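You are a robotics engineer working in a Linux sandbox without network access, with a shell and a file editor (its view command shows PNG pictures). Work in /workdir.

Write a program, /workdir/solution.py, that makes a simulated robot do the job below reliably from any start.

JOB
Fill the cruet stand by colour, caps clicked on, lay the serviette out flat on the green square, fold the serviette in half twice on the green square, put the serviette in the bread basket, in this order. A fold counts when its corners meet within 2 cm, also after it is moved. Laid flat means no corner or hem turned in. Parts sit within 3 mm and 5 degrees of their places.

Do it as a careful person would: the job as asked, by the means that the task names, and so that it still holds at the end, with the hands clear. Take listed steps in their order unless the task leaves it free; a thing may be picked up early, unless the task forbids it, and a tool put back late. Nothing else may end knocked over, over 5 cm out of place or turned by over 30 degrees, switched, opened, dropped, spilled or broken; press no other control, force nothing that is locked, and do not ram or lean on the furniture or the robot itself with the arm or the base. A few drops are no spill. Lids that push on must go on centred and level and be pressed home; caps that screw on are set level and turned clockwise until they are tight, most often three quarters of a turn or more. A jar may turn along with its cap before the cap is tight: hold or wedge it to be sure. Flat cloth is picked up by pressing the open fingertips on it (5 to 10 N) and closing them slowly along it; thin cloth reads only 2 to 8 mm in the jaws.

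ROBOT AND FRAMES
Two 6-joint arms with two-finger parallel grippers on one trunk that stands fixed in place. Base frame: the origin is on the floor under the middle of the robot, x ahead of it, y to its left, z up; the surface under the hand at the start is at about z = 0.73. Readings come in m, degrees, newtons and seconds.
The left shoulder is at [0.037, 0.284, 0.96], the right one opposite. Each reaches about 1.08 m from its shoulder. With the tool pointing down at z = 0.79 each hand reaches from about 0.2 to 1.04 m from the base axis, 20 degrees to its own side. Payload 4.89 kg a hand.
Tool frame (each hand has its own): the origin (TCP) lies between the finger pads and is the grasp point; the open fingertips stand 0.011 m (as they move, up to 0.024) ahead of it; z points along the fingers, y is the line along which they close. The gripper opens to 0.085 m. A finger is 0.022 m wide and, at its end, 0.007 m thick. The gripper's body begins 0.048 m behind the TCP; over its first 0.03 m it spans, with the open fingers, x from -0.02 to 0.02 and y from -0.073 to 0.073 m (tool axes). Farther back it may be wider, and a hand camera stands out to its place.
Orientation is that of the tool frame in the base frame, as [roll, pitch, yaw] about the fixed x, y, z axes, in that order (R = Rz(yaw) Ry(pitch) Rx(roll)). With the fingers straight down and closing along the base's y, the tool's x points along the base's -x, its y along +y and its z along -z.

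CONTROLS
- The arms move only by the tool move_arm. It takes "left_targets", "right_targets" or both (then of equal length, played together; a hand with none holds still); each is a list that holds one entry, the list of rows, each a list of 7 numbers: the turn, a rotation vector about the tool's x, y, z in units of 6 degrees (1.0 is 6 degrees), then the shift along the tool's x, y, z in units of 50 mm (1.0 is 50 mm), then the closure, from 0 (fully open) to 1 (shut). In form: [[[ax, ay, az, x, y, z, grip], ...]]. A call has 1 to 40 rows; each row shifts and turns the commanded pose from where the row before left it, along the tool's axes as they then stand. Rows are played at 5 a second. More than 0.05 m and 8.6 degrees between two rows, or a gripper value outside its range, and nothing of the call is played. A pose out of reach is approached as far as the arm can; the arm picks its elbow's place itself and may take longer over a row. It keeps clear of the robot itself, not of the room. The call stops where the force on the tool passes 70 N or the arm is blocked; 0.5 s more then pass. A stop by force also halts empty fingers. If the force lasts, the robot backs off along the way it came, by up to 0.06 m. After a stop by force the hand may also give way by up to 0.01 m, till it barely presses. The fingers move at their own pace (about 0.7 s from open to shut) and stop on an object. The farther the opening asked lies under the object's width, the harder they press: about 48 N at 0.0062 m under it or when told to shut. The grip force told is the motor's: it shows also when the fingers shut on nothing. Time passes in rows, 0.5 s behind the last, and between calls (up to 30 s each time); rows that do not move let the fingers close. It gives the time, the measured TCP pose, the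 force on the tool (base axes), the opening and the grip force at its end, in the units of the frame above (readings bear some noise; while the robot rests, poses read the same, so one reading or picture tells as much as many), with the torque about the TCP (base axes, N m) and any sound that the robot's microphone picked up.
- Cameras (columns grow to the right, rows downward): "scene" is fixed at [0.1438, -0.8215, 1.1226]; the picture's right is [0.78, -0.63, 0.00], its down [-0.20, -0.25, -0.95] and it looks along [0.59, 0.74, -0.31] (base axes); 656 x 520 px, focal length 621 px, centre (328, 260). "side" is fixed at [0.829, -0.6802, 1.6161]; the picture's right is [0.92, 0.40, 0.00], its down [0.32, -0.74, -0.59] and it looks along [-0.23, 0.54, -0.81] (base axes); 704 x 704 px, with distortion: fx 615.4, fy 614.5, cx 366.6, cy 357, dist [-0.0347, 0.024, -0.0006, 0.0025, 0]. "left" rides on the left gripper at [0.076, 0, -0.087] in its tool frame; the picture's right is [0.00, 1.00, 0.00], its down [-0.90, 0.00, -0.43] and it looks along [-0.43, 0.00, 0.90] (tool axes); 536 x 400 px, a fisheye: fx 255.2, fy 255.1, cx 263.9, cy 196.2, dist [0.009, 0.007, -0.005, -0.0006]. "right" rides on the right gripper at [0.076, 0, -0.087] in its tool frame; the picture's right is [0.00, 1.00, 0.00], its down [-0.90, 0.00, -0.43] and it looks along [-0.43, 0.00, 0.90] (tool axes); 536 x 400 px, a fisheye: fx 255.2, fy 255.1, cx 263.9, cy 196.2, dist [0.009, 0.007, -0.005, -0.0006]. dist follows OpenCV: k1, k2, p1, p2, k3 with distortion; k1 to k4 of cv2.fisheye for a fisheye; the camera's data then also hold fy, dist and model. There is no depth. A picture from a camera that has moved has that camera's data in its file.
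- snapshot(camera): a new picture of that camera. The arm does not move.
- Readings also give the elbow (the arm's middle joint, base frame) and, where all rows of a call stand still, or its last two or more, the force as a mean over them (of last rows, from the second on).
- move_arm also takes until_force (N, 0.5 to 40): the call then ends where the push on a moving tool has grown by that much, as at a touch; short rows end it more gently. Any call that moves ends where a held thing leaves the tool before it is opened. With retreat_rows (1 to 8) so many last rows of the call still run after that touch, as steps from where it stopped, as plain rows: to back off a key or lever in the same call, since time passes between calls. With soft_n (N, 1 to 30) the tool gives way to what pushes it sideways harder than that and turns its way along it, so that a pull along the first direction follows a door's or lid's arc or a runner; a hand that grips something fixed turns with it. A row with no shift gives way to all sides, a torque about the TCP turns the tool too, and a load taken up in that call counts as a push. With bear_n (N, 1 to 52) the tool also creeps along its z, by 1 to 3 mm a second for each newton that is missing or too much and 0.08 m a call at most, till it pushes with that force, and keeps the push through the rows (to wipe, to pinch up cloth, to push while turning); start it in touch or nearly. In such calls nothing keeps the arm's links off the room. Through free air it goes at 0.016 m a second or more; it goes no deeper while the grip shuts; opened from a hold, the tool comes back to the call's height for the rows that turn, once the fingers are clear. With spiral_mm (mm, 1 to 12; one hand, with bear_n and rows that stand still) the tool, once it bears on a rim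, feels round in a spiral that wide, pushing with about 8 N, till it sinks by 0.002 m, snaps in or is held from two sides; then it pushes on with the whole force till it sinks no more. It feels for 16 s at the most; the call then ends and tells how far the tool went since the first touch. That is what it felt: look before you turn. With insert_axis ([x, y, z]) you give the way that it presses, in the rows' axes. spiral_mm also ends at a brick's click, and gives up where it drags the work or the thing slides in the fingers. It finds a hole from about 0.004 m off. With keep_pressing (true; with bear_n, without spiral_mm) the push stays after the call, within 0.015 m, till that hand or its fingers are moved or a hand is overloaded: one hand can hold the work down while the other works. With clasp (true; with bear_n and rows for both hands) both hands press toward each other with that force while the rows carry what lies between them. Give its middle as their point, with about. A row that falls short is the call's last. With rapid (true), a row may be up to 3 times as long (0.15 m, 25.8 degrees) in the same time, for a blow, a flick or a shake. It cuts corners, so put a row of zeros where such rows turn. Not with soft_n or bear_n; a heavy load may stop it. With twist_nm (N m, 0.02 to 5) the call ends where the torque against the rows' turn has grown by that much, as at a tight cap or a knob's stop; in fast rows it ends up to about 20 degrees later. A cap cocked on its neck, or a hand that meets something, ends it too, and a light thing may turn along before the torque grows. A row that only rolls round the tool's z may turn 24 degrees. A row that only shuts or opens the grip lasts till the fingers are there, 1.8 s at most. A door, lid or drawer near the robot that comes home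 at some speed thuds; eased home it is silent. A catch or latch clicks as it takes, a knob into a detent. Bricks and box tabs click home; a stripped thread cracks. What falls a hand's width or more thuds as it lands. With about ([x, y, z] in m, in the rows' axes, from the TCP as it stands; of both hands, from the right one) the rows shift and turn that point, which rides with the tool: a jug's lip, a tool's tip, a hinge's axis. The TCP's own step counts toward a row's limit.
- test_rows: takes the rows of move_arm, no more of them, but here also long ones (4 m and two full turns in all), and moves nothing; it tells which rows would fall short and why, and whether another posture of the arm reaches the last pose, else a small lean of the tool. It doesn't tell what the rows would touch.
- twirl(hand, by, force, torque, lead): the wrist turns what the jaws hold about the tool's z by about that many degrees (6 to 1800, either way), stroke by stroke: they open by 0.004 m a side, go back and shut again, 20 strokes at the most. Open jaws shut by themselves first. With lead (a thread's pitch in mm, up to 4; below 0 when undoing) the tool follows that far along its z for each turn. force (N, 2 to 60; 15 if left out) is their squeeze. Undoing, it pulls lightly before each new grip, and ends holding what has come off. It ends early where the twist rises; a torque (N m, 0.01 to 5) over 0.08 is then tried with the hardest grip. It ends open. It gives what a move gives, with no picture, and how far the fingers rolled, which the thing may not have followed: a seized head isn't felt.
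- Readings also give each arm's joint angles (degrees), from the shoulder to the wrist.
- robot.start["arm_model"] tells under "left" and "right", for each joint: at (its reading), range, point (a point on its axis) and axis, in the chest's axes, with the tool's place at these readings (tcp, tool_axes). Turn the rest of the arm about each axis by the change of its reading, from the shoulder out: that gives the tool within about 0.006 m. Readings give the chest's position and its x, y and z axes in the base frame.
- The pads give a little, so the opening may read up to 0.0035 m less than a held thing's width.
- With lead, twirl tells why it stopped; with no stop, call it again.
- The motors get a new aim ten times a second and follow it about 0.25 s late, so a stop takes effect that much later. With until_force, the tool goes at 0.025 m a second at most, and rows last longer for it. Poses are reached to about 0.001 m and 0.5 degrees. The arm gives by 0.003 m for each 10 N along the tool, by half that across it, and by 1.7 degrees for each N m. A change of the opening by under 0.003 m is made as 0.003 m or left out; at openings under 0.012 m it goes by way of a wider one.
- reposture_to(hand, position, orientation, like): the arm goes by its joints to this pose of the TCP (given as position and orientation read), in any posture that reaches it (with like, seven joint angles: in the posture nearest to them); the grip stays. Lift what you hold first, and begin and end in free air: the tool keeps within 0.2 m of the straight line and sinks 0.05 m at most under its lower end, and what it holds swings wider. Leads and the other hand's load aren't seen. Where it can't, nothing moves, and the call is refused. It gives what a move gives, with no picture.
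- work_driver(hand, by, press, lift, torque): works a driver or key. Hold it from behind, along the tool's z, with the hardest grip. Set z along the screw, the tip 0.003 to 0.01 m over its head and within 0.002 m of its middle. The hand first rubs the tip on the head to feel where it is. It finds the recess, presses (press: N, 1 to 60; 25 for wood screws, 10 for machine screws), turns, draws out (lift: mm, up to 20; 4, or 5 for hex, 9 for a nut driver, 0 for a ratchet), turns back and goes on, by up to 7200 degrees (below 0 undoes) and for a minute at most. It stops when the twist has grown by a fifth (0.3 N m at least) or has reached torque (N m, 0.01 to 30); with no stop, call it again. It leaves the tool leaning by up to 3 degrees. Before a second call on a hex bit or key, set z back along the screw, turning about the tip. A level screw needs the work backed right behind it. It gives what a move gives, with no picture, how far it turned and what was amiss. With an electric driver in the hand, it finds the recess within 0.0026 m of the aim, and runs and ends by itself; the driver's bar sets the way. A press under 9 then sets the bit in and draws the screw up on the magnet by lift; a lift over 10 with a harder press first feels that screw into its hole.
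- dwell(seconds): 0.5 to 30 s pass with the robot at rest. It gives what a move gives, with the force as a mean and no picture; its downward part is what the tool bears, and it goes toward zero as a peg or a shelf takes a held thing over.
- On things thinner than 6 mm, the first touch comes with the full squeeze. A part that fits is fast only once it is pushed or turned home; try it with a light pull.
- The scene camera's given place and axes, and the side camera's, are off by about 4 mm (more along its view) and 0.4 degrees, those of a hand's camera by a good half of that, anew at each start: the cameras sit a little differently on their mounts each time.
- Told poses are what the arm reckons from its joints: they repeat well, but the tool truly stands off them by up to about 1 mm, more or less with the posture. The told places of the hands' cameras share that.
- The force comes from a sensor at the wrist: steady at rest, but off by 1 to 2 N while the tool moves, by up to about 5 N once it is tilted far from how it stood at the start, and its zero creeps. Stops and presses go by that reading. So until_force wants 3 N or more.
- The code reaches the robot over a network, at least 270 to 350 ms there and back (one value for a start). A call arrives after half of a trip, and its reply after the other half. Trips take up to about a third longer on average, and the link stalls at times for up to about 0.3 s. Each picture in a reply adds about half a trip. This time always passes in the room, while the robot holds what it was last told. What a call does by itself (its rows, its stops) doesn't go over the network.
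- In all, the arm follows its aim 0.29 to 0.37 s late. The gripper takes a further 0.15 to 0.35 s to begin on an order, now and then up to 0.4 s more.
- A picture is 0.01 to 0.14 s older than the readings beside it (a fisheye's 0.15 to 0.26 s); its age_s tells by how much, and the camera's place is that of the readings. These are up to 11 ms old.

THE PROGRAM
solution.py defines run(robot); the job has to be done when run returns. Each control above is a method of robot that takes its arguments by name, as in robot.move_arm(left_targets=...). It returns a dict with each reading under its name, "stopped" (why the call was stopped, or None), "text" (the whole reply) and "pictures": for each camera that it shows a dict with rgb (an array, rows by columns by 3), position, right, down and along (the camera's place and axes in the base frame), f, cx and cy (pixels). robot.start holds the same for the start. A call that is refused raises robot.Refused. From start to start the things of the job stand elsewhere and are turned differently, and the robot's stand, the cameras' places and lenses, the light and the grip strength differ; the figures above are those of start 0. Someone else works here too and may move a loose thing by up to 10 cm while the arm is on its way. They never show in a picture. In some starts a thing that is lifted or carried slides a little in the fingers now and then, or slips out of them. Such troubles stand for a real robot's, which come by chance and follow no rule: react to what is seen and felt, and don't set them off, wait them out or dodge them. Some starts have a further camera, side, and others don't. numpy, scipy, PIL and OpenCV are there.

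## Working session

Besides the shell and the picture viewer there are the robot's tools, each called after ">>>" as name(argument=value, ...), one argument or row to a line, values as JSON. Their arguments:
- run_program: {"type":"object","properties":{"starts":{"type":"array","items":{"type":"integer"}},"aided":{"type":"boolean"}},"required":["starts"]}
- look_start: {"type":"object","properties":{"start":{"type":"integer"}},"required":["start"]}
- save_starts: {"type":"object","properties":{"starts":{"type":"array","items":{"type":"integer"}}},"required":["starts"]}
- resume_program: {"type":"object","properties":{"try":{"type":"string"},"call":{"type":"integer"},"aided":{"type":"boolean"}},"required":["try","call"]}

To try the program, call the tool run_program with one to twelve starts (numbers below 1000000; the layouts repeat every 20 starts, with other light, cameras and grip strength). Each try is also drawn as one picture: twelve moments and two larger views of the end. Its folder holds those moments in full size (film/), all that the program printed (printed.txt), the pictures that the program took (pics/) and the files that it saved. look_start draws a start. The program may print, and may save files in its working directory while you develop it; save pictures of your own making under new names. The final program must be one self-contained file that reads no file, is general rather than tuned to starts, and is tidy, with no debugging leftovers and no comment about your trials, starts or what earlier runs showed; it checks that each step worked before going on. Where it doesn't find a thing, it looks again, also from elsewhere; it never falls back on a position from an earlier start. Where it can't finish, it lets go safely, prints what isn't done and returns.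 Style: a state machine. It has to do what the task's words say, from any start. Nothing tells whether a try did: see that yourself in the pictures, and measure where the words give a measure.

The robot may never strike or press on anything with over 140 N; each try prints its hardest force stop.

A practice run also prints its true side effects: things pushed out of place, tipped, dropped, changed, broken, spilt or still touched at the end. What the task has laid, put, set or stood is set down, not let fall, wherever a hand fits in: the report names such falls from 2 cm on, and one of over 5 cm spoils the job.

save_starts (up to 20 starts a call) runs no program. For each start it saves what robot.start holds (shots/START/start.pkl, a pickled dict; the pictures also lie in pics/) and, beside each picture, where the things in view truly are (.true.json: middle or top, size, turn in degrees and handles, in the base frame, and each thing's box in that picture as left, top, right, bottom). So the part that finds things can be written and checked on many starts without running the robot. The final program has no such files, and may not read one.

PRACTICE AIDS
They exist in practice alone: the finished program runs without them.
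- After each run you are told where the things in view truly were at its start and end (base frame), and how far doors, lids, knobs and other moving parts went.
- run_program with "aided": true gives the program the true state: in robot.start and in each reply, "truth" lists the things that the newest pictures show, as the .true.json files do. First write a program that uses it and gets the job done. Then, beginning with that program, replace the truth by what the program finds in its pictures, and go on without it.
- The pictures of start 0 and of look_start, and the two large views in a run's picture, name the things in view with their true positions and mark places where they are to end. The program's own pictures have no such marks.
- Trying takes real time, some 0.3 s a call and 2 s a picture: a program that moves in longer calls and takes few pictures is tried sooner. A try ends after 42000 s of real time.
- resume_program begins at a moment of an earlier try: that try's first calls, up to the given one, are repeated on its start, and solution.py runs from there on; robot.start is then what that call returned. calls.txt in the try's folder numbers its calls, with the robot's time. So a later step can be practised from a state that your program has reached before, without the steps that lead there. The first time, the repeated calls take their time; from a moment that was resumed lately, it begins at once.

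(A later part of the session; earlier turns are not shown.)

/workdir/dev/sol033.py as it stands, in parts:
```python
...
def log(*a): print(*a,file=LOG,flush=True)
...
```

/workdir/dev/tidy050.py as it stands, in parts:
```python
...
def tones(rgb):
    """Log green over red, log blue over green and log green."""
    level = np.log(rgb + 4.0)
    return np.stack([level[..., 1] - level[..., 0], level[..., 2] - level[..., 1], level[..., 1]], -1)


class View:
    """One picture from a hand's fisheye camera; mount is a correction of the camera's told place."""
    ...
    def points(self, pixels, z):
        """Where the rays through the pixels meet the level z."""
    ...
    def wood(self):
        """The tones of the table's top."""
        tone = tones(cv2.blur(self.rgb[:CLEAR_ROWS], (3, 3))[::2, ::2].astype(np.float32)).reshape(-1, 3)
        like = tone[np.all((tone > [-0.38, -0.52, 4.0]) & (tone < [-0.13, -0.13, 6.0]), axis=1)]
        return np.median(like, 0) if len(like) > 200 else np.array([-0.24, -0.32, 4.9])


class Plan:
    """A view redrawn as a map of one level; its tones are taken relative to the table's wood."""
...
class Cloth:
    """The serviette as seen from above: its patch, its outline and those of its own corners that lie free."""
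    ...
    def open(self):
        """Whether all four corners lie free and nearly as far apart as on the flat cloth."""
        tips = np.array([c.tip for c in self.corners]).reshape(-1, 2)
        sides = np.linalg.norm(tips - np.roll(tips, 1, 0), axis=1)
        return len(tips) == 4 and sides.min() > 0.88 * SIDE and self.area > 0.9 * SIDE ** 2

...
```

```bash
cd /workdir; cat > /tmp/ln.py <<'E'
import glob,re,sys,json
for f in sorted(glob.glob('runs/04[5-8]_start*/log.txt')):
    L=open(f).read().split('\n'); out=[]; cur=''
    for l in L:
        if 'test_rows' in l:
            if 'fall short' in l:
                m=re.findall(r'(left|right) hand would fall short: [^(]*\(row \d+: ([^;]*)',l)
                cur+=('b' if len(m)>1 else m[0][0][0] if m else '?')
            else: cur+='.'
        elif l.startswith('#'):
            if len(cur)>5: out.append(cur)
            cur=''
    sh=None
    g=[l for l in L if 'green' in l and l.startswith('  D')][:1]
    print(f[5:17],g and g[0][:60],out)
E
python /tmp/ln.py | cut -c1-260; grep -h "fall short" runs/048*/log.txt | sed 's/[-0-9.]\+//g' | sed 's/row[ ,]*/row /g' | cut -c1-200 | sort | uniq -c | sort -rn | head
```

```text
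045_start180 [] ['.......', '..........rr.rr.rrrrrrrr.']
045_start181 [] ['.......', '.............rr..']
045_start182 [] ['.......', '...............']
045_start183 [] ['.......', 'lll.lll.lll.lll.lll...........']
045_start184 [] ['.......', 'lll.lll.lll.lll.lll...........']
045_start185 [] ['.......', '...............']
045_start186 [] ['.......', 'lblblblblllllll.lll.lll.lll.lll........']
045_start187 [] ['.......', '...............']
045_start189 [] ['.......', '...............']
045_start192 [] ['.......', '...............']
045_start194 [] ['.......', '...............']
045_start196 [] ['lblrlblrlblr....', 'lblblblblblblblblllllll.lll.lll.lll.lll.lll.....']
046_start194 [] ['..............']
047_start194 [] ['..............']
048_start202 [] ['.......', '...............']
048_start204 [] ['.......', 'lll.lll.lll.lll.lll...........']
048_start208 [] ['.......', 'lll.lll.lll.lll.lll...........']
048_start210 [] ['.......', '...............']
048_start211 [] []
048_start213 [] ['.......', '.............rr..']
048_start214 [] []
048_start215 [] ['.......', 'lll.lll.lll.lll.lll...........']
048_start216 [] ['lblrlblrlblr....', 'lblblblblblblblblllllll.lll.lll.lll.lll.lll.....']
048_start217 [] ['.......', 'lblblblblll.lll.lll.lll.lll.lll........']
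048_start218 [] ['.......', 'lll.lll..............']
048_start219 [] ['.......', 'lblblllllllllll.lll.lll.lll.lll........']
    137 # t c test_row s   left hand would fall short: row (row : the arm would meet the robot's body; short by  m and  degrees; another posture of the arm reaches the last pose)
     17 # t c test_row s   left hand would fall short: row (row : the arm would meet the robot's body; short by  m and  degrees; another posture of the arm reaches the last pose) right hand would fall short: 
      3 # t c test_row s   right hand would fall short: row (row : the arm would meet the robot's body; short by  m and  degrees; another posture of the arm reaches the last pose)
      2 # t c test_row s   right hand would fall short: row (row : joint  at its end ( is at the shoulder); short by  m and  degrees; no clear posture reaches the last pose from here)
      1 # t c test_row s   right hand would fall short: row (row : joint  at its end ( is at the shoulder); short by  m and  degrees; no clear posture reaches the last pose from here; it does with the tool tu
      1 # t c test_row s   left hand would fall short: row (row : the arm would meet the other arm; short by  m and  degrees; another posture of the arm reaches the last pose) right hand would fall short: row
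```

```bash
cd /workdir; python - <<'E'
from PIL import Image, ImageDraw
import glob
fs=sorted(glob.glob('runs/050_start223/pics/*left.png'))[6:]
print(len(fs))
W=Image.new('RGB',(536*4,260*((len(fs)+3)//4)))
for i,f in enumerate(fs):
    im=Image.open(f).convert('RGB').crop((0,0,536,260))
    ImageDraw.Draw(im).text((3,3),f[-14:],fill=(255,255,0))
    W.paste(im,(536*(i%4),260*(i//4)))
W.resize((W.width*3//4,W.height*3//4)).save('/tmp/a.png')
E
awk '$1>255 {printf "%s:%s:%s ",$1,$2,substr($4,1,1)}' runs/050_start223/calls.txt; cat runs/050_start223/printed.txt
```

```text
43
256:586.0:m 257:587.7:m 258:589.1:m 259:590.5:m 260:594.3:m 261:597.8:m 262:598.1:s 263:600.9:m 264:601.2:s 265:602.0:t 266:605.2:m 267:606.6:m 268:608.3:m 269:615.0:m 270:617.7:m 271:622.7:m 272:623.8:m 273:625.5:m 274:626.9:m 275:631.0:m 276:633.7:m 277:634.0:s 278:636.7:m 279:637.0:s 280:639.4:m 281:639.7:s 282:640.6:t 283:643.8:m 284:645.1:m 285:646.8:m 286:653.2:m 287:657.1:m 288:662.4:m 289:663.6:m 290:665.3:m 291:666.6:m 292:670.6:m 293:673.5:m 294:673.9:s 295:676.5:m 296:676.8:s 297:679.2:m 298:679.5:s 299:681.9:m 300:682.2:s 301:684.8:m 302:685.1:s 303:687.5:m 304:687.9:s 305:691.0:m 306:691.3:s 307:693.9:m 308:694.2:s 309:697.2:m 310:697.6:s 311:700.1:m 312:700.5:s 313:701.4:t 314:705.7:m 315:707.0:m 316:708.8:m 317:712.2:m 318:714.1:m 319:717.5:m 320:718.6:m 321:720.4:m 322:721.7:m 323:725.3:m 324:728.2:m 325:728.6:s 326:731.3:m 327:731.6:s 328:735.8:m 329:737.1:m 330:738.9:m 331:742.5:m 332:743.8:m 333:747.4:m 334:747.7:s 335:750.3:m 336:750.6:s 337:753.5:m 338:753.9:s 339:754.9:t 340:755.3:t 341:755.6:t 342:756.0:t 343:759.0:m 344:760.3:m 345:762.1:m 346:765.4:m 347:766.8:m 348:770.0:m 349:770.3:s 350:772.7:m 351:773.0:s 352:775.4:m 353:775.7:s 354:778.1:m 355:778.4:s 356:781.3:m 357:781.6:s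 358:783.9:m 359:784.2:s 360:786.5:m 361:786.8:s 362:789.2:m 363:789.5:s 364:790.4:t 365:790.8:t 366:791.2:t 367:791.5:t 368:794.4:m 369:794.8:s 370:799.1:m Stopped, as the serviette lies where it can't be dragged. Not done: the serviette is not laid flat on the green square; the serviette is not folded once; the serviette is not folded twice; the serviette is not in the basket.
```

View /tmp/a.png

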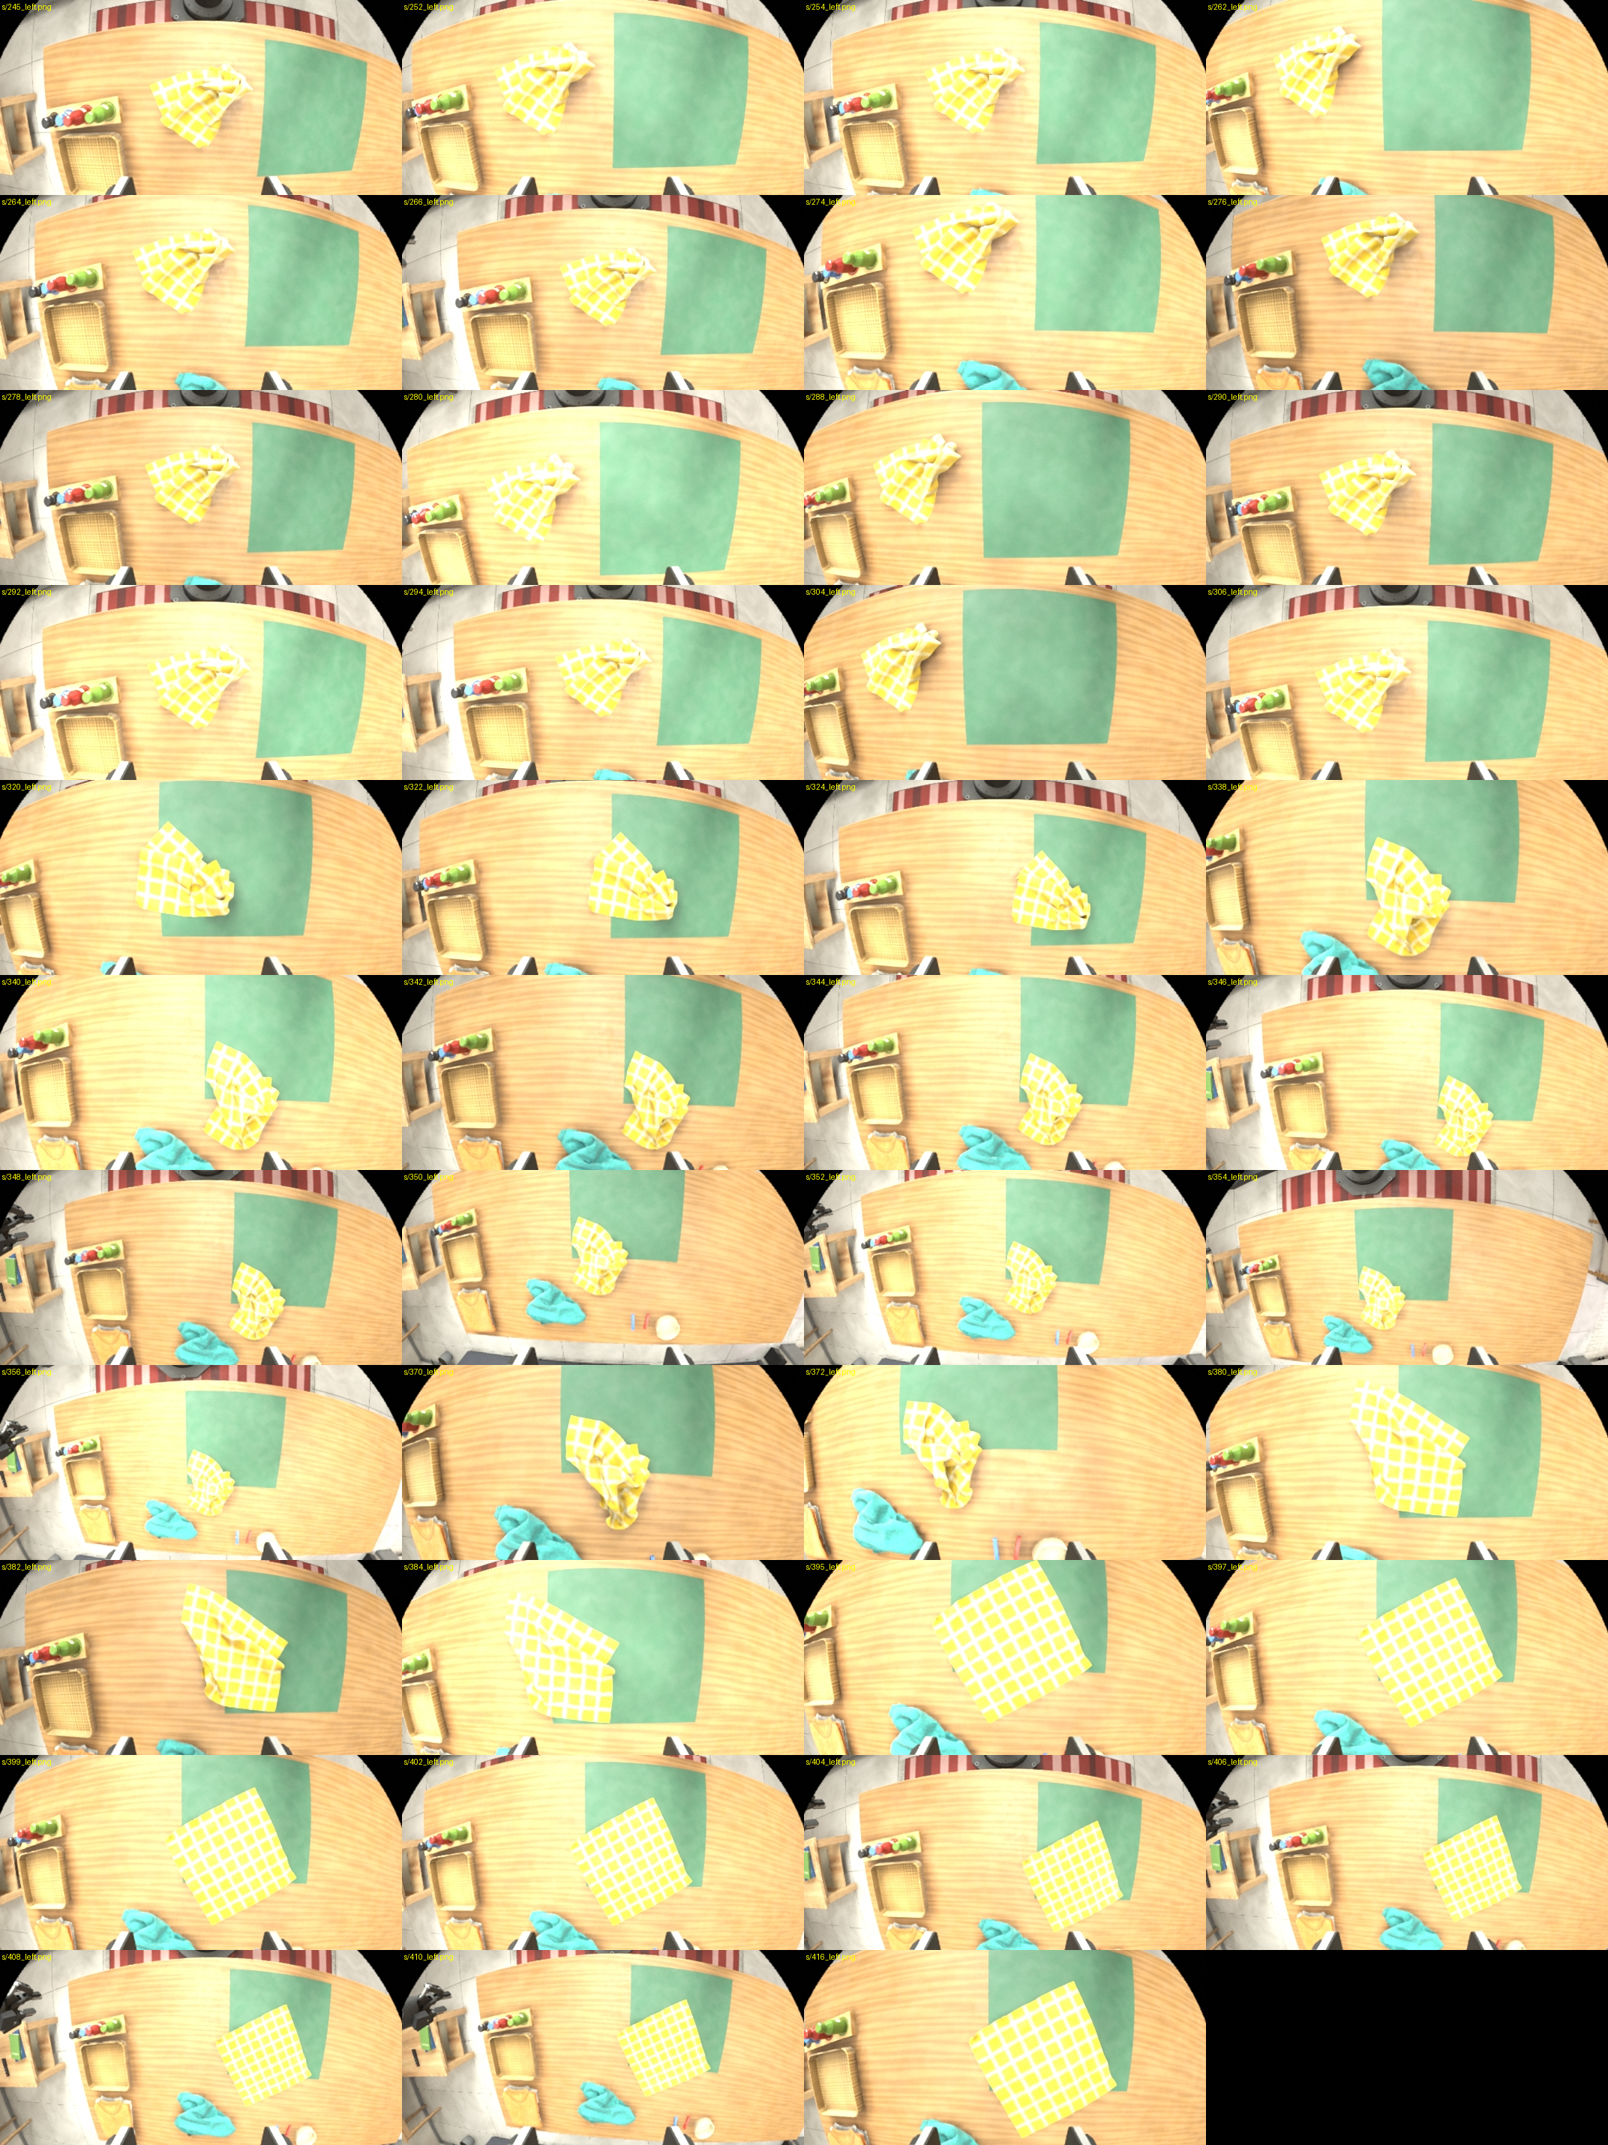

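```bash
cd /workdir; cat > /tmp/ld.py <<'E'
import json,sys,glob,importlib; sys.path.insert(0,'/workdir')
import numpy as np, cv2
from PIL import Image
def build():
    import types
    src=''.join(open(f'/workdir/dev/{p}.py').read() for p in 'p0_head p1_motion p2_vision p3_cloth_vision p4_green p5_parts p6_cruets p7_cloth p8_job'.split())
    m=types.ModuleType('S'); sys.modules['S']=m; m.DEBUG=lambda *a:None; exec(compile(src,'S','exec'),m.__dict__); return m
S=build()
def pic(f):
    j=json.load(open(f[:-4]+'.json')); j['rgb']=np.array(Image.open(f).convert('RGB')); return j
def aimed(v): return v.points(np.array([264.,112.]),0.73)
E
cat > /tmp/q.py <<'E'
from ld import *
fs=[f'runs/050_start223/pics/{n}_left.png' for n in (245,252,280,288,320,338,380,395)]
out=[]
for f in fs:
    v=S.View(pic(f)); xy=aimed(v); pl=S.Plan(v,xy,0.32); cl=S.Cloth(pl,pl.xy[...,0]>0.376)
    im=np.clip(pl.rgb,0,255).astype(np.uint8).copy(); e=cv2.morphologyEx(cl.mask.astype(np.uint8),cv2.MORPH_GRADIENT,np.ones((3,3)))>0; im[e]=(0,0,255); out.append(im)
    print(f[-12:],v.wood.round(2),'clipR',(v.rgb[:222,100:430,0]>=250).mean().round(2),'clipG',(v.rgb[:222,100:430,1]>=250).mean().round(2),cl.area)
Image.fromarray(np.vstack([np.hstack(out[:4]),np.hstack(out[4:])])).resize((1920,960)).save('/tmp/a.png')
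r=pic(fs[2])['rgb']; print(r[140,100:230:3].tolist())
print('exposure over runs')
for d in sorted(glob.glob('runs/04[58]_*')+glob.glob('runs/050_*')):
    row=[]
    for h in('left','right'):
        c=[(np.array(Image.open(f).convert('RGB'))[:222,100:430,0]>=250).mean() for f in sorted(glob.glob(d+f'/pics/*{h}.png'))[1:]]
        row.append('%s med %.2f max %.2f'%(h,np.median(c),max(c)) if c else '')
    print(d,*row)
E
PYTHONPATH=/tmp python /tmp/q.py
```

```text
Traceback (most recent call last):
  File "/tmp/q.py", line 1, in <module>
    from ld import *
  File "/tmp/ld.py", line 2, in <module>
    import numpy as np, cv2
ModuleNotFoundError: No module named 'cv2'
```

View /tmp/a.png

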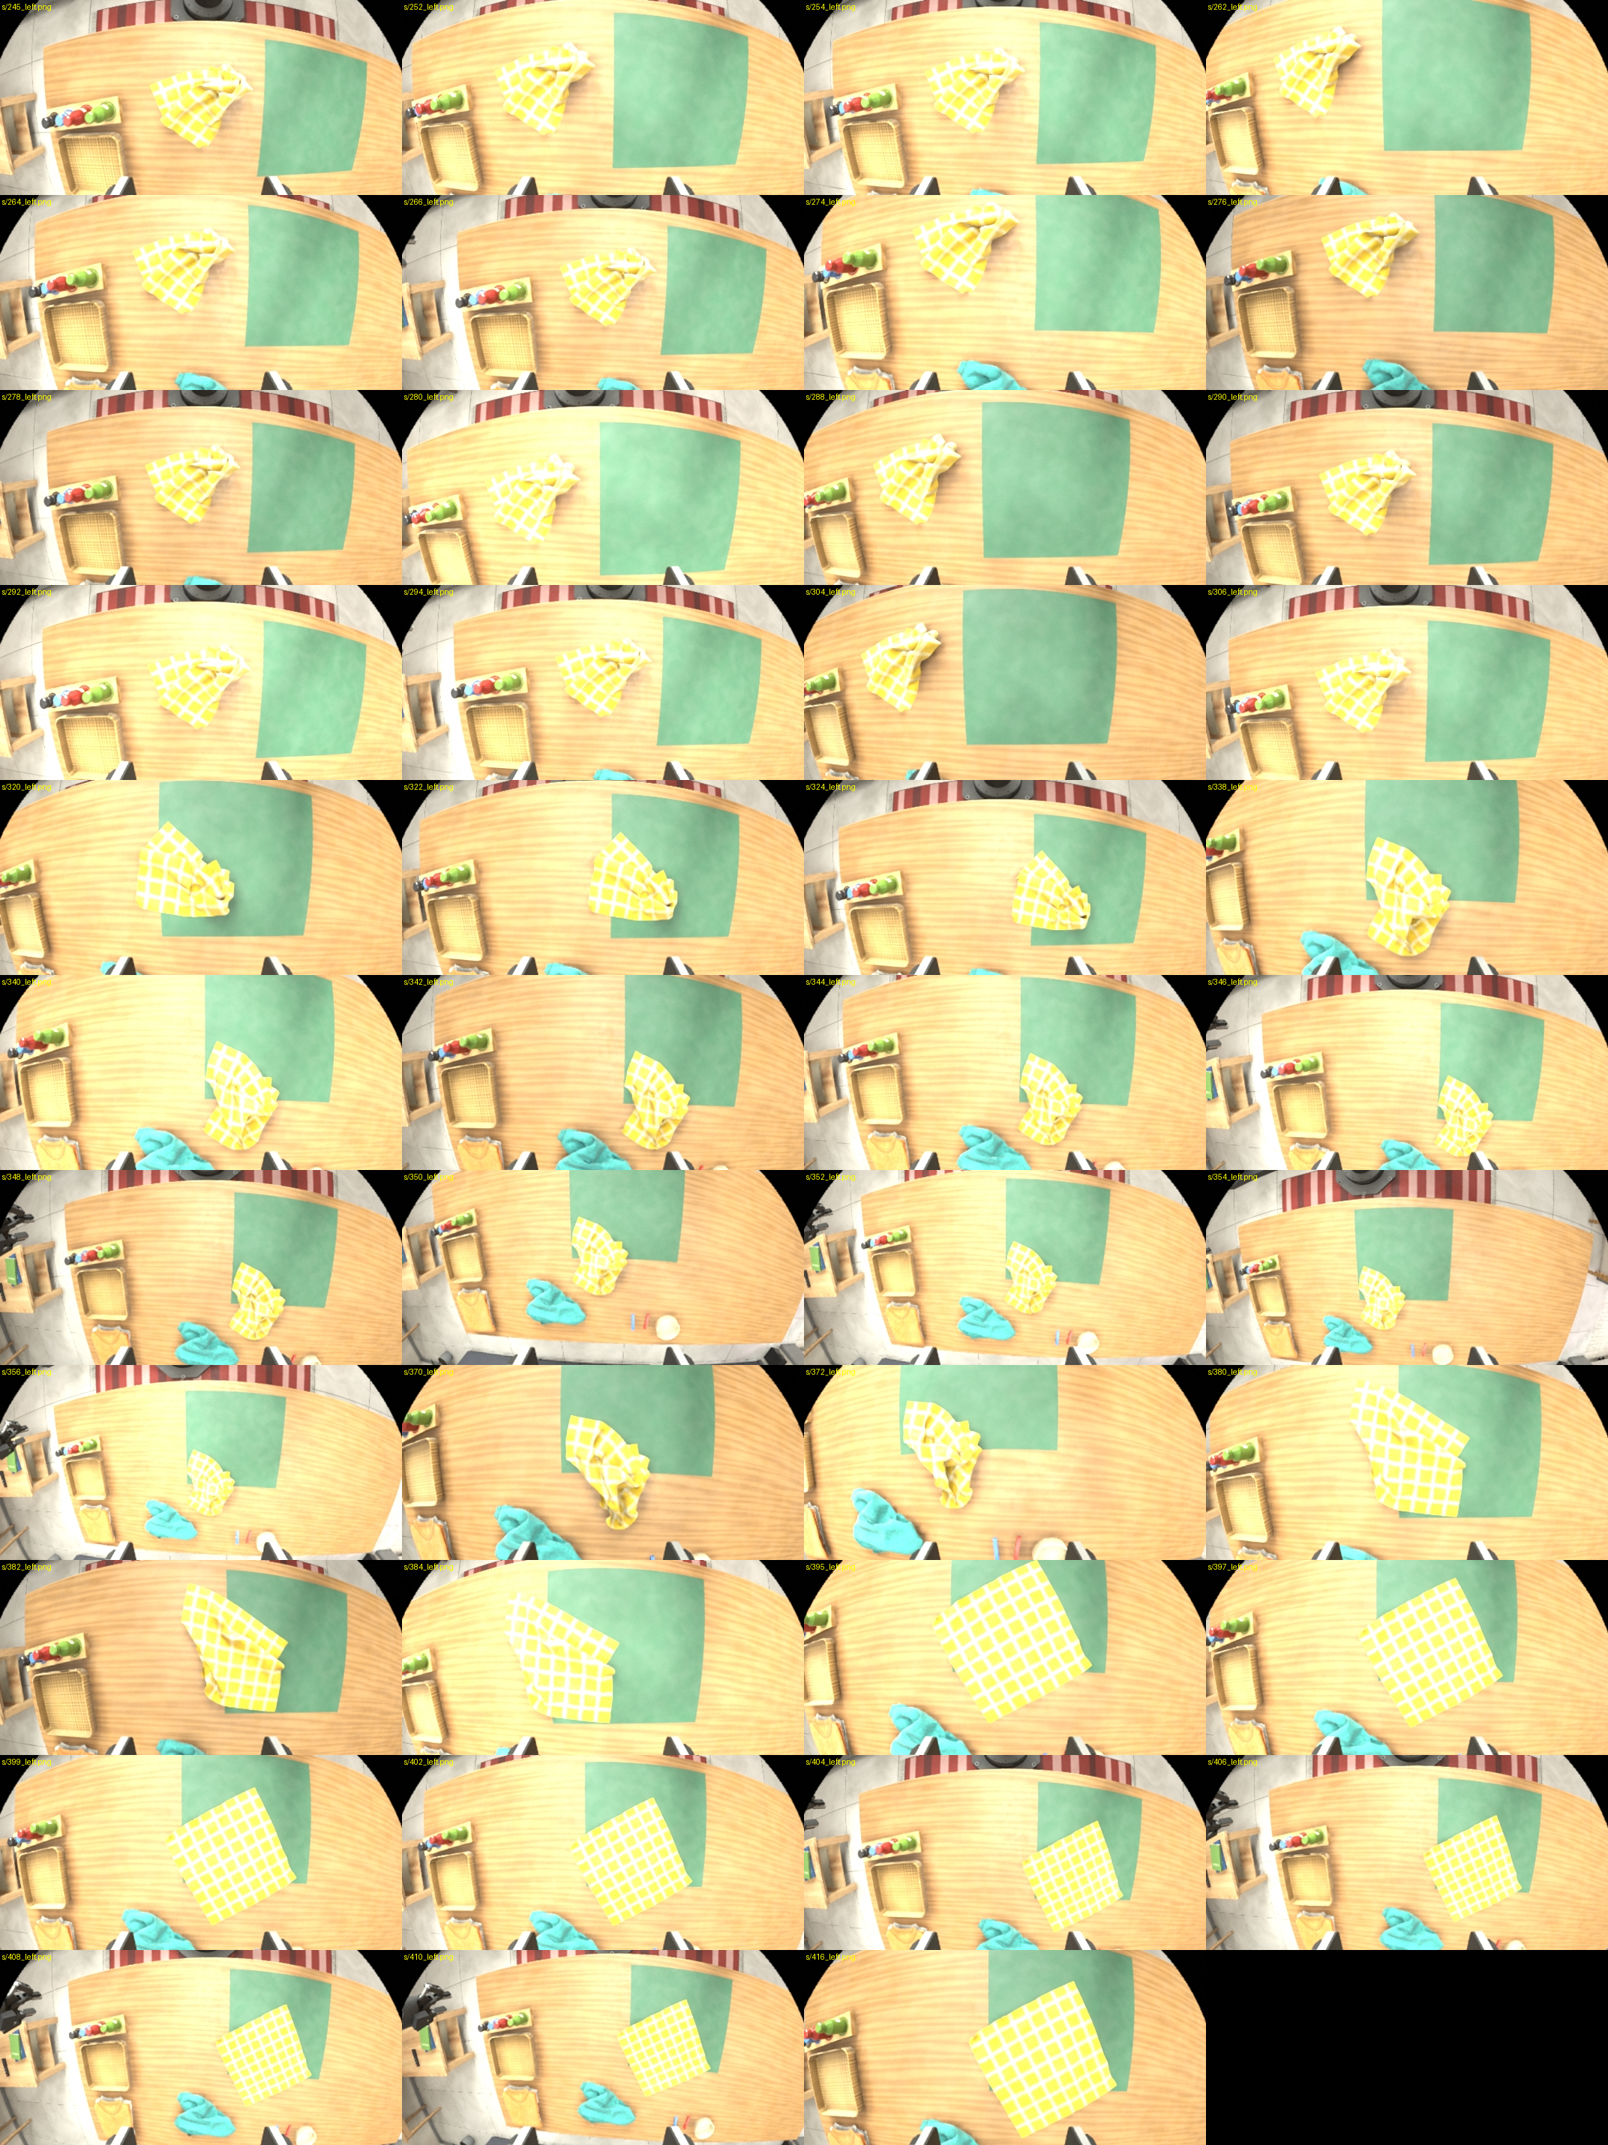

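```bash
cd /workdir; python /tmp/q.py
```

```text
245_left.png [-0.19 -0.38  5.35] clipR 0.56 clipG 0.14 0.07378
252_left.png [-0.18 -0.4   5.37] clipR 0.53 clipG 0.22 0.115343
280_left.png [-0.18 -0.4   5.34] clipR 0.47 clipG 0.32 0.12193599999999999
288_left.png [-0.19 -0.4   5.36] clipR 0.4 clipG 0.11 0.06526799999999999
320_left.png [-0.18 -0.4   5.37] clipR 0.52 clipG 0.2 0.11280899999999999
338_left.png [-0.19 -0.4   5.36] clipR 0.57 clipG 0.16 0.107834
380_left.png [-0.17 -0.41  5.38] clipR 0.67 clipG 0.38 0.152053
395_left.png [-0.17 -0.4   5.38] clipR 0.8 clipG 0.46 0.159603
[[253, 245, 159], [253, 243, 159], [255, 247, 165], [253, 241, 160], [252, 239, 157], [251, 237, 156], [255, 253, 154], [254, 253, 148], [254, 253, 160], [255, 255, 237], [255, 255, 239], [251, 252, 130], [254, 253, 113], [253, 252, 144], [255, 255, 203], [255, 254, 187], [254, 255, 150], [253, 253, 134], [255, 255, 133], [251, 251, 144], [255, 255, 228], [255, 254, 252], [255, 255, 247], [254, 254, 182], [254, 253, 116], [253, 237, 97], [253, 229, 87], [255, 242, 90], [255, 253, 128], [255, 255, 185], [255, 255, 158], [255, 255, 120], [255, 254, 126], [255, 255, 189], [255, 255, 190], [250, 225, 147], [194, 160, 105], [183, 144, 99], [198, 156, 112], [208, 165, 122], [218, 172, 129], [227, 182, 137], [239, 194, 145], [254, 212, 159]]
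exposure over runs
runs/045_start180 left med 0.02 max 0.27 right med 0.03 max 0.05
runs/045_start181 left med 0.11 max 0.51 right med 0.02 max 0.06
runs/045_start182 left med 0.04 max 0.32 right med 0.00 max 0.00
runs/045_start183 left med 0.01 max 0.17 right med 0.01 max 0.02
runs/045_start184 left med 0.00 max 0.04 right med 0.00 max 0.00
runs/045_start185 left med 0.00 max 0.11 right med 0.00 max 0.00
runs/045_start186 left med 0.00 max 0.00 right med 0.00 max 0.04
runs/045_start187 left med 0.00 max 0.00 right med 0.00 max 0.02
runs/045_start189 left med 0.07 max 0.34 right med 0.00 max 0.02
runs/045_start192 left med 0.07 max 0.42 right med 0.00 max 0.01
runs/045_start194 left med 0.00 max 0.09 right med 0.00 max 0.03
runs/045_start196 left med 0.24 max 0.43 right med 0.00 max 0.00
runs/048_start202 left med 0.00 max 0.14 right med 0.00 max 0.00
runs/048_start204 left med 0.01 max 0.08 right med 0.00 max 0.05
runs/048_start208 left med 0.00 max 0.24 right med 0.00 max 0.06
runs/048_start210 left med 0.00 max 0.03 right med 0.00 max 0.06
runs/048_start211 left med 0.00 max 0.00 right med 0.00 max 0.02
runs/048_start213 left med 0.14 max 0.39 right med 0.00 max 0.06
runs/048_start214 left med 0.00 max 0.00 right med 0.00 max 0.03
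runs/048_start215 left med 0.00 max 0.03 right med 0.00 max 0.08
runs/048_start216 left med 0.04 max 0.35 right med 0.03 max 0.11
runs/048_start217 left med 0.00 max 0.03 right med 0.00 max 0.01
runs/048_start218 left med 0.07 max 0.37 right med 0.00 max 0.03
runs/048_start219 left med 0.00 max 0.08 right med 0.00 max 0.02
runs/050_start220 left med 0.15 max 0.49 right med 0.00 max 0.13
runs/050_start221 left med 0.00 max 0.00 right med 0.05 max 0.19
runs/050_start222 left med 0.04 max 0.22 right med 0.00 max 0.05
runs/050_start223 left med 0.60 max 0.80 right med 0.02 max 0.24
runs/050_start224 left med 0.01 max 0.33 right med 0.01 max 0.12
runs/050_start225 left med 0.00 max 0.14 right med 0.00 max 0.00
runs/050_start226 left med 0.06 max 0.36 right med 0.00 max 0.10
runs/050_start227 left med 0.07 max 0.37 right med 0.00 max 0.04
runs/050_start228 left med 0.00 max 0.03 right med 0.00 max 0.06
runs/050_start229 left med 0.24 max 0.60 right med 0.00 max 0.10
runs/050_start230 left med 0.00 max 0.02 right med 0.00 max 0.04
runs/050_start231 left med 0.11 max 0.32 right med 0.05 max 0.15
```

View /tmp/a.png

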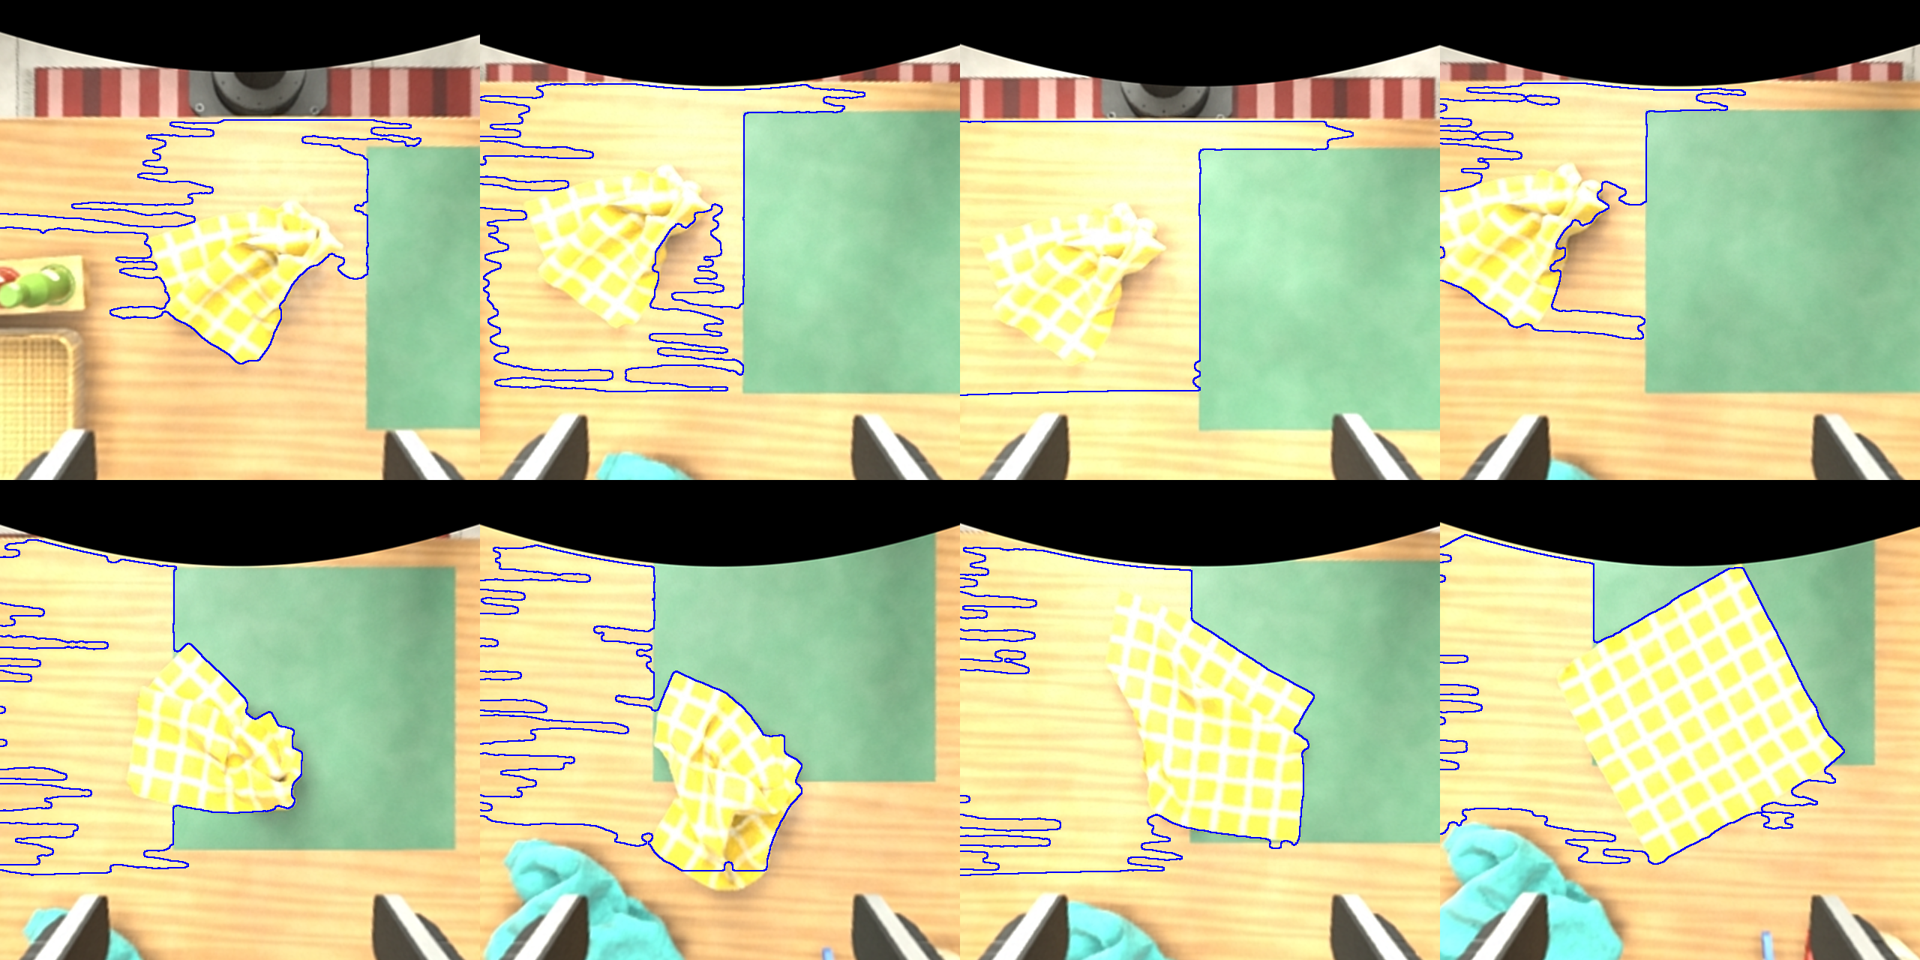

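```bash
cd /workdir; cat > /tmp/q.py <<'E'
from ld import *
import pickle
for st,h in ((223,'left'),(229,'left')):
  row=[]
  for f in sorted(glob.glob(f'runs/050_start{st}/pics/*{h}.png'))[1:30]:
    v=S.View(pic(f)); r=v.rgb.astype(float)
    t=S.tones(cv2.blur(v.rgb[:222],(3,3)).astype(np.float32)); ok=np.all((t>[-0.38,-0.52,4.0])&(t<[-0.13,-0.13,6]),-1)&(cv2.blur(v.rgb[:222],(3,3))[...,0]<243)
    print(f[-12:-9],'mean',r.mean().round(),'fingers',r[330:380,100:160].mean().round(),'wood',np.median(t[ok],0).round(2),ok.mean().round(2),'h',round(v.eye[2]-0.73,2))
print('all starts: wood tone of first look')
rows=[]
for d in sorted(glob.glob('runs/0[345]*_start*')):
  for h,k in(('left',1),('right',3)):
    fs=sorted(glob.glob(d+f'/pics/*{h}.png'))
    if len(fs)>k+3:
        r=pic(fs[k])['rgb']; b=cv2.blur(r[:222],(3,3)); t=S.tones(b.astype(np.float32)); ok=np.all((t>[-0.45,-0.6,4.0])&(t<[-0.1,-0.1,6]),-1)
        rows.append((d[-3:],h,*np.median(t[ok&(b[...,0]<243)],0),r.mean()))
for h in('left','right'):
    A=np.array(list({r[0]:r[2:] for r in rows if r[1]==h}.values())); print(h,len(A)); print(np.percentile(A,(0,5,50,95,100),axis=0).round(2))
E
python /tmp/q.py
```

```text
004 mean 170.0 fingers 111.0 wood [-0.25 -0.39  5.16] 0.05 h 0.44
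006 mean 135.0 fingers 76.0 wood [-0.24 -0.39  5.21] 0.07 h 0.44
009 mean 156.0 fingers 105.0 wood [-0.25 -0.41  5.22] 0.1 h 0.33
011 mean 147.0 fingers 50.0 wood [-0.24 -0.38  5.2 ] 0.03 h 0.44
243 mean 171.0 fingers 116.0 wood [-0.22 -0.37  5.15] 0.07 h 0.44
245 mean 167.0 fingers 114.0 wood [-0.21 -0.35  5.19] 0.08 h 0.48
252 mean 174.0 fingers 118.0 wood [-0.22 -0.38  5.15] 0.05 h 0.44
254 mean 174.0 fingers 120.0 wood [-0.22 -0.35  5.15] 0.06 h 0.48
262 mean 170.0 fingers 114.0 wood [-0.24 -0.4   5.12] 0.05 h 0.44
264 mean 171.0 fingers 117.0 wood [-0.22 -0.36  5.14] 0.07 h 0.48
266 mean 168.0 fingers 116.0 wood [-0.21 -0.35  5.15] 0.07 h 0.52
274 mean 173.0 fingers 120.0 wood [-0.22 -0.38  5.11] 0.06 h 0.44
276 mean 155.0 fingers 104.0 wood [-0.23 -0.4   5.21] 0.16 h 0.48
278 mean 162.0 fingers 112.0 wood [-0.22 -0.36  5.18] 0.09 h 0.52
280 mean 179.0 fingers 125.0 wood [-0.22 -0.36  5.16] 0.03 h 0.44
288 mean 166.0 fingers 109.0 wood [-0.24 -0.39  5.14] 0.06 h 0.44
290 mean 161.0 fingers 108.0 wood [-0.22 -0.37  5.19] 0.09 h 0.48
292 mean 179.0 fingers 125.0 wood [-0.21 -0.34  5.14] 0.05 h 0.48
294 mean 173.0 fingers 121.0 wood [-0.21 -0.34  5.14] 0.06 h 0.52
304 mean 161.0 fingers 102.0 wood [-0.24 -0.4   5.18] 0.08 h 0.44
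306 mean 169.0 fingers 116.0 wood [-0.21 -0.35  5.16] 0.06 h 0.48
320 mean 169.0 fingers 109.0 wood [-0.24 -0.41  5.13] 0.04 h 0.44
322 mean 169.0 fingers 116.0 wood [-0.23 -0.38  5.12] 0.06 h 0.48
324 mean 168.0 fingers 116.0 wood [-0.22 -0.36  5.15] 0.06 h 0.52
338 mean 166.0 fingers 109.0 wood [-0.24 -0.4   5.11] 0.05 h 0.44
340 mean 176.0 fingers 122.0 wood [-0.23 -0.39  5.11] 0.05 h 0.48
342 mean 160.0 fingers 107.0 wood [-0.23 -0.39  5.16] 0.11 h 0.52
344 mean 170.0 fingers 117.0 wood [-0.22 -0.37  5.14] 0.07 h 0.56
346 mean 171.0 fingers 122.0 wood [-0.22 -0.36  5.14] 0.05 h 0.6
004 mean 135.0 fingers 74.0 wood [-0.25 -0.31  5.09] 0.45 h 0.44
006 mean 124.0 fingers 70.0 wood [-0.25 -0.31  5.02] 0.51 h 0.44
009 mean 119.0 fingers 79.0 wood [-0.24 -0.3   5.19] 0.26 h 0.44
011 mean 135.0 fingers 87.0 wood [-0.25 -0.32  5.08] 0.34 h 0.33
014 mean 126.0 fingers 62.0 wood [-0.24 -0.31  5.14] 0.27 h 0.44
189 mean 135.0 fingers 79.0 wood [-0.24 -0.3   5.14] 0.54 h 0.44
197 mean 146.0 fingers 86.0 wood [-0.25 -0.31  5.18] 0.39 h 0.44
199 mean 144.0 fingers 81.0 wood [-0.25 -0.31  5.12] 0.37 h 0.44
207 mean 140.0 fingers 79.0 wood [-0.24 -0.31  5.12] 0.55 h 0.44
209 mean 144.0 fingers 81.0 wood [-0.25 -0.31  5.12] 0.45 h 0.44
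211 mean 144.0 fingers 75.0 wood [-0.24 -0.29  5.14] 0.54 h 0.44
219 mean 157.0 fingers 93.0 wood [-0.25 -0.32  5.19] 0.26 h 0.44
221 mean 143.0 fingers 81.0 wood [-0.25 -0.31  5.11] 0.44 h 0.44
228 mean 139.0 fingers 75.0 wood [-0.25 -0.31  5.11] 0.51 h 0.44
230 mean 148.0 fingers 84.0 wood [-0.25 -0.31  5.12] 0.42 h 0.48
233 mean 153.0 fingers 81.0 wood [-0.24 -0.3   5.15] 0.42 h 0.44
240 mean 151.0 fingers 82.0 wood [-0.25 -0.31  5.12] 0.34 h 0.44
254 mean 146.0 fingers 82.0 wood [-0.25 -0.31  5.14] 0.43 h 0.44
264 mean 150.0 fingers 84.0 wood [-0.25 -0.32  5.14] 0.37 h 0.44
266 mean 145.0 fingers 84.0 wood [-0.25 -0.31  5.14] 0.47 h 0.48
280 mean 158.0 fingers 90.0 wood [-0.25 -0.32  5.16] 0.27 h 0.44
282 mean 144.0 fingers 83.0 wood [-0.25 -0.31  5.14] 0.48 h 0.48
292 mean 140.0 fingers 75.0 wood [-0.25 -0.31  5.08] 0.54 h 0.44
308 mean 151.0 fingers 88.0 wood [-0.25 -0.31  5.12] 0.26 h 0.44
322 mean 140.0 fingers 77.0 wood [-0.25 -0.31  5.1 ] 0.45 h 0.44
346 mean 146.0 fingers 81.0 wood [-0.25 -0.31  5.12] 0.36 h 0.44
355 mean 145.0 fingers 85.0 wood [-0.25 -0.31  5.11] 0.3 h 0.44
369 mean 137.0 fingers 74.0 wood [-0.25 -0.31  5.1 ] 0.47 h 0.44
383 mean 146.0 fingers 111.0 wood [-0.25 -0.3   5.11] 0.18 h 0.36
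all starts: wood tone of first look
left 68
[[ -0.33  -0.42   4.74  87.25]
 [ -0.3   -0.4    4.77  94.96]
 [ -0.25  -0.35   4.96 112.97]
 [ -0.2   -0.29   5.15 138.97]
 [ -0.19  -0.25   5.22 169.94]]
right 68
[[ -0.29  -0.42   4.72  82.19]
 [ -0.28  -0.38   4.75  88.73]
 [ -0.22  -0.32   4.9  105.01]
 [ -0.18  -0.26   5.01 125.42]
 [ -0.14  -0.25   5.06 136.96]]
```

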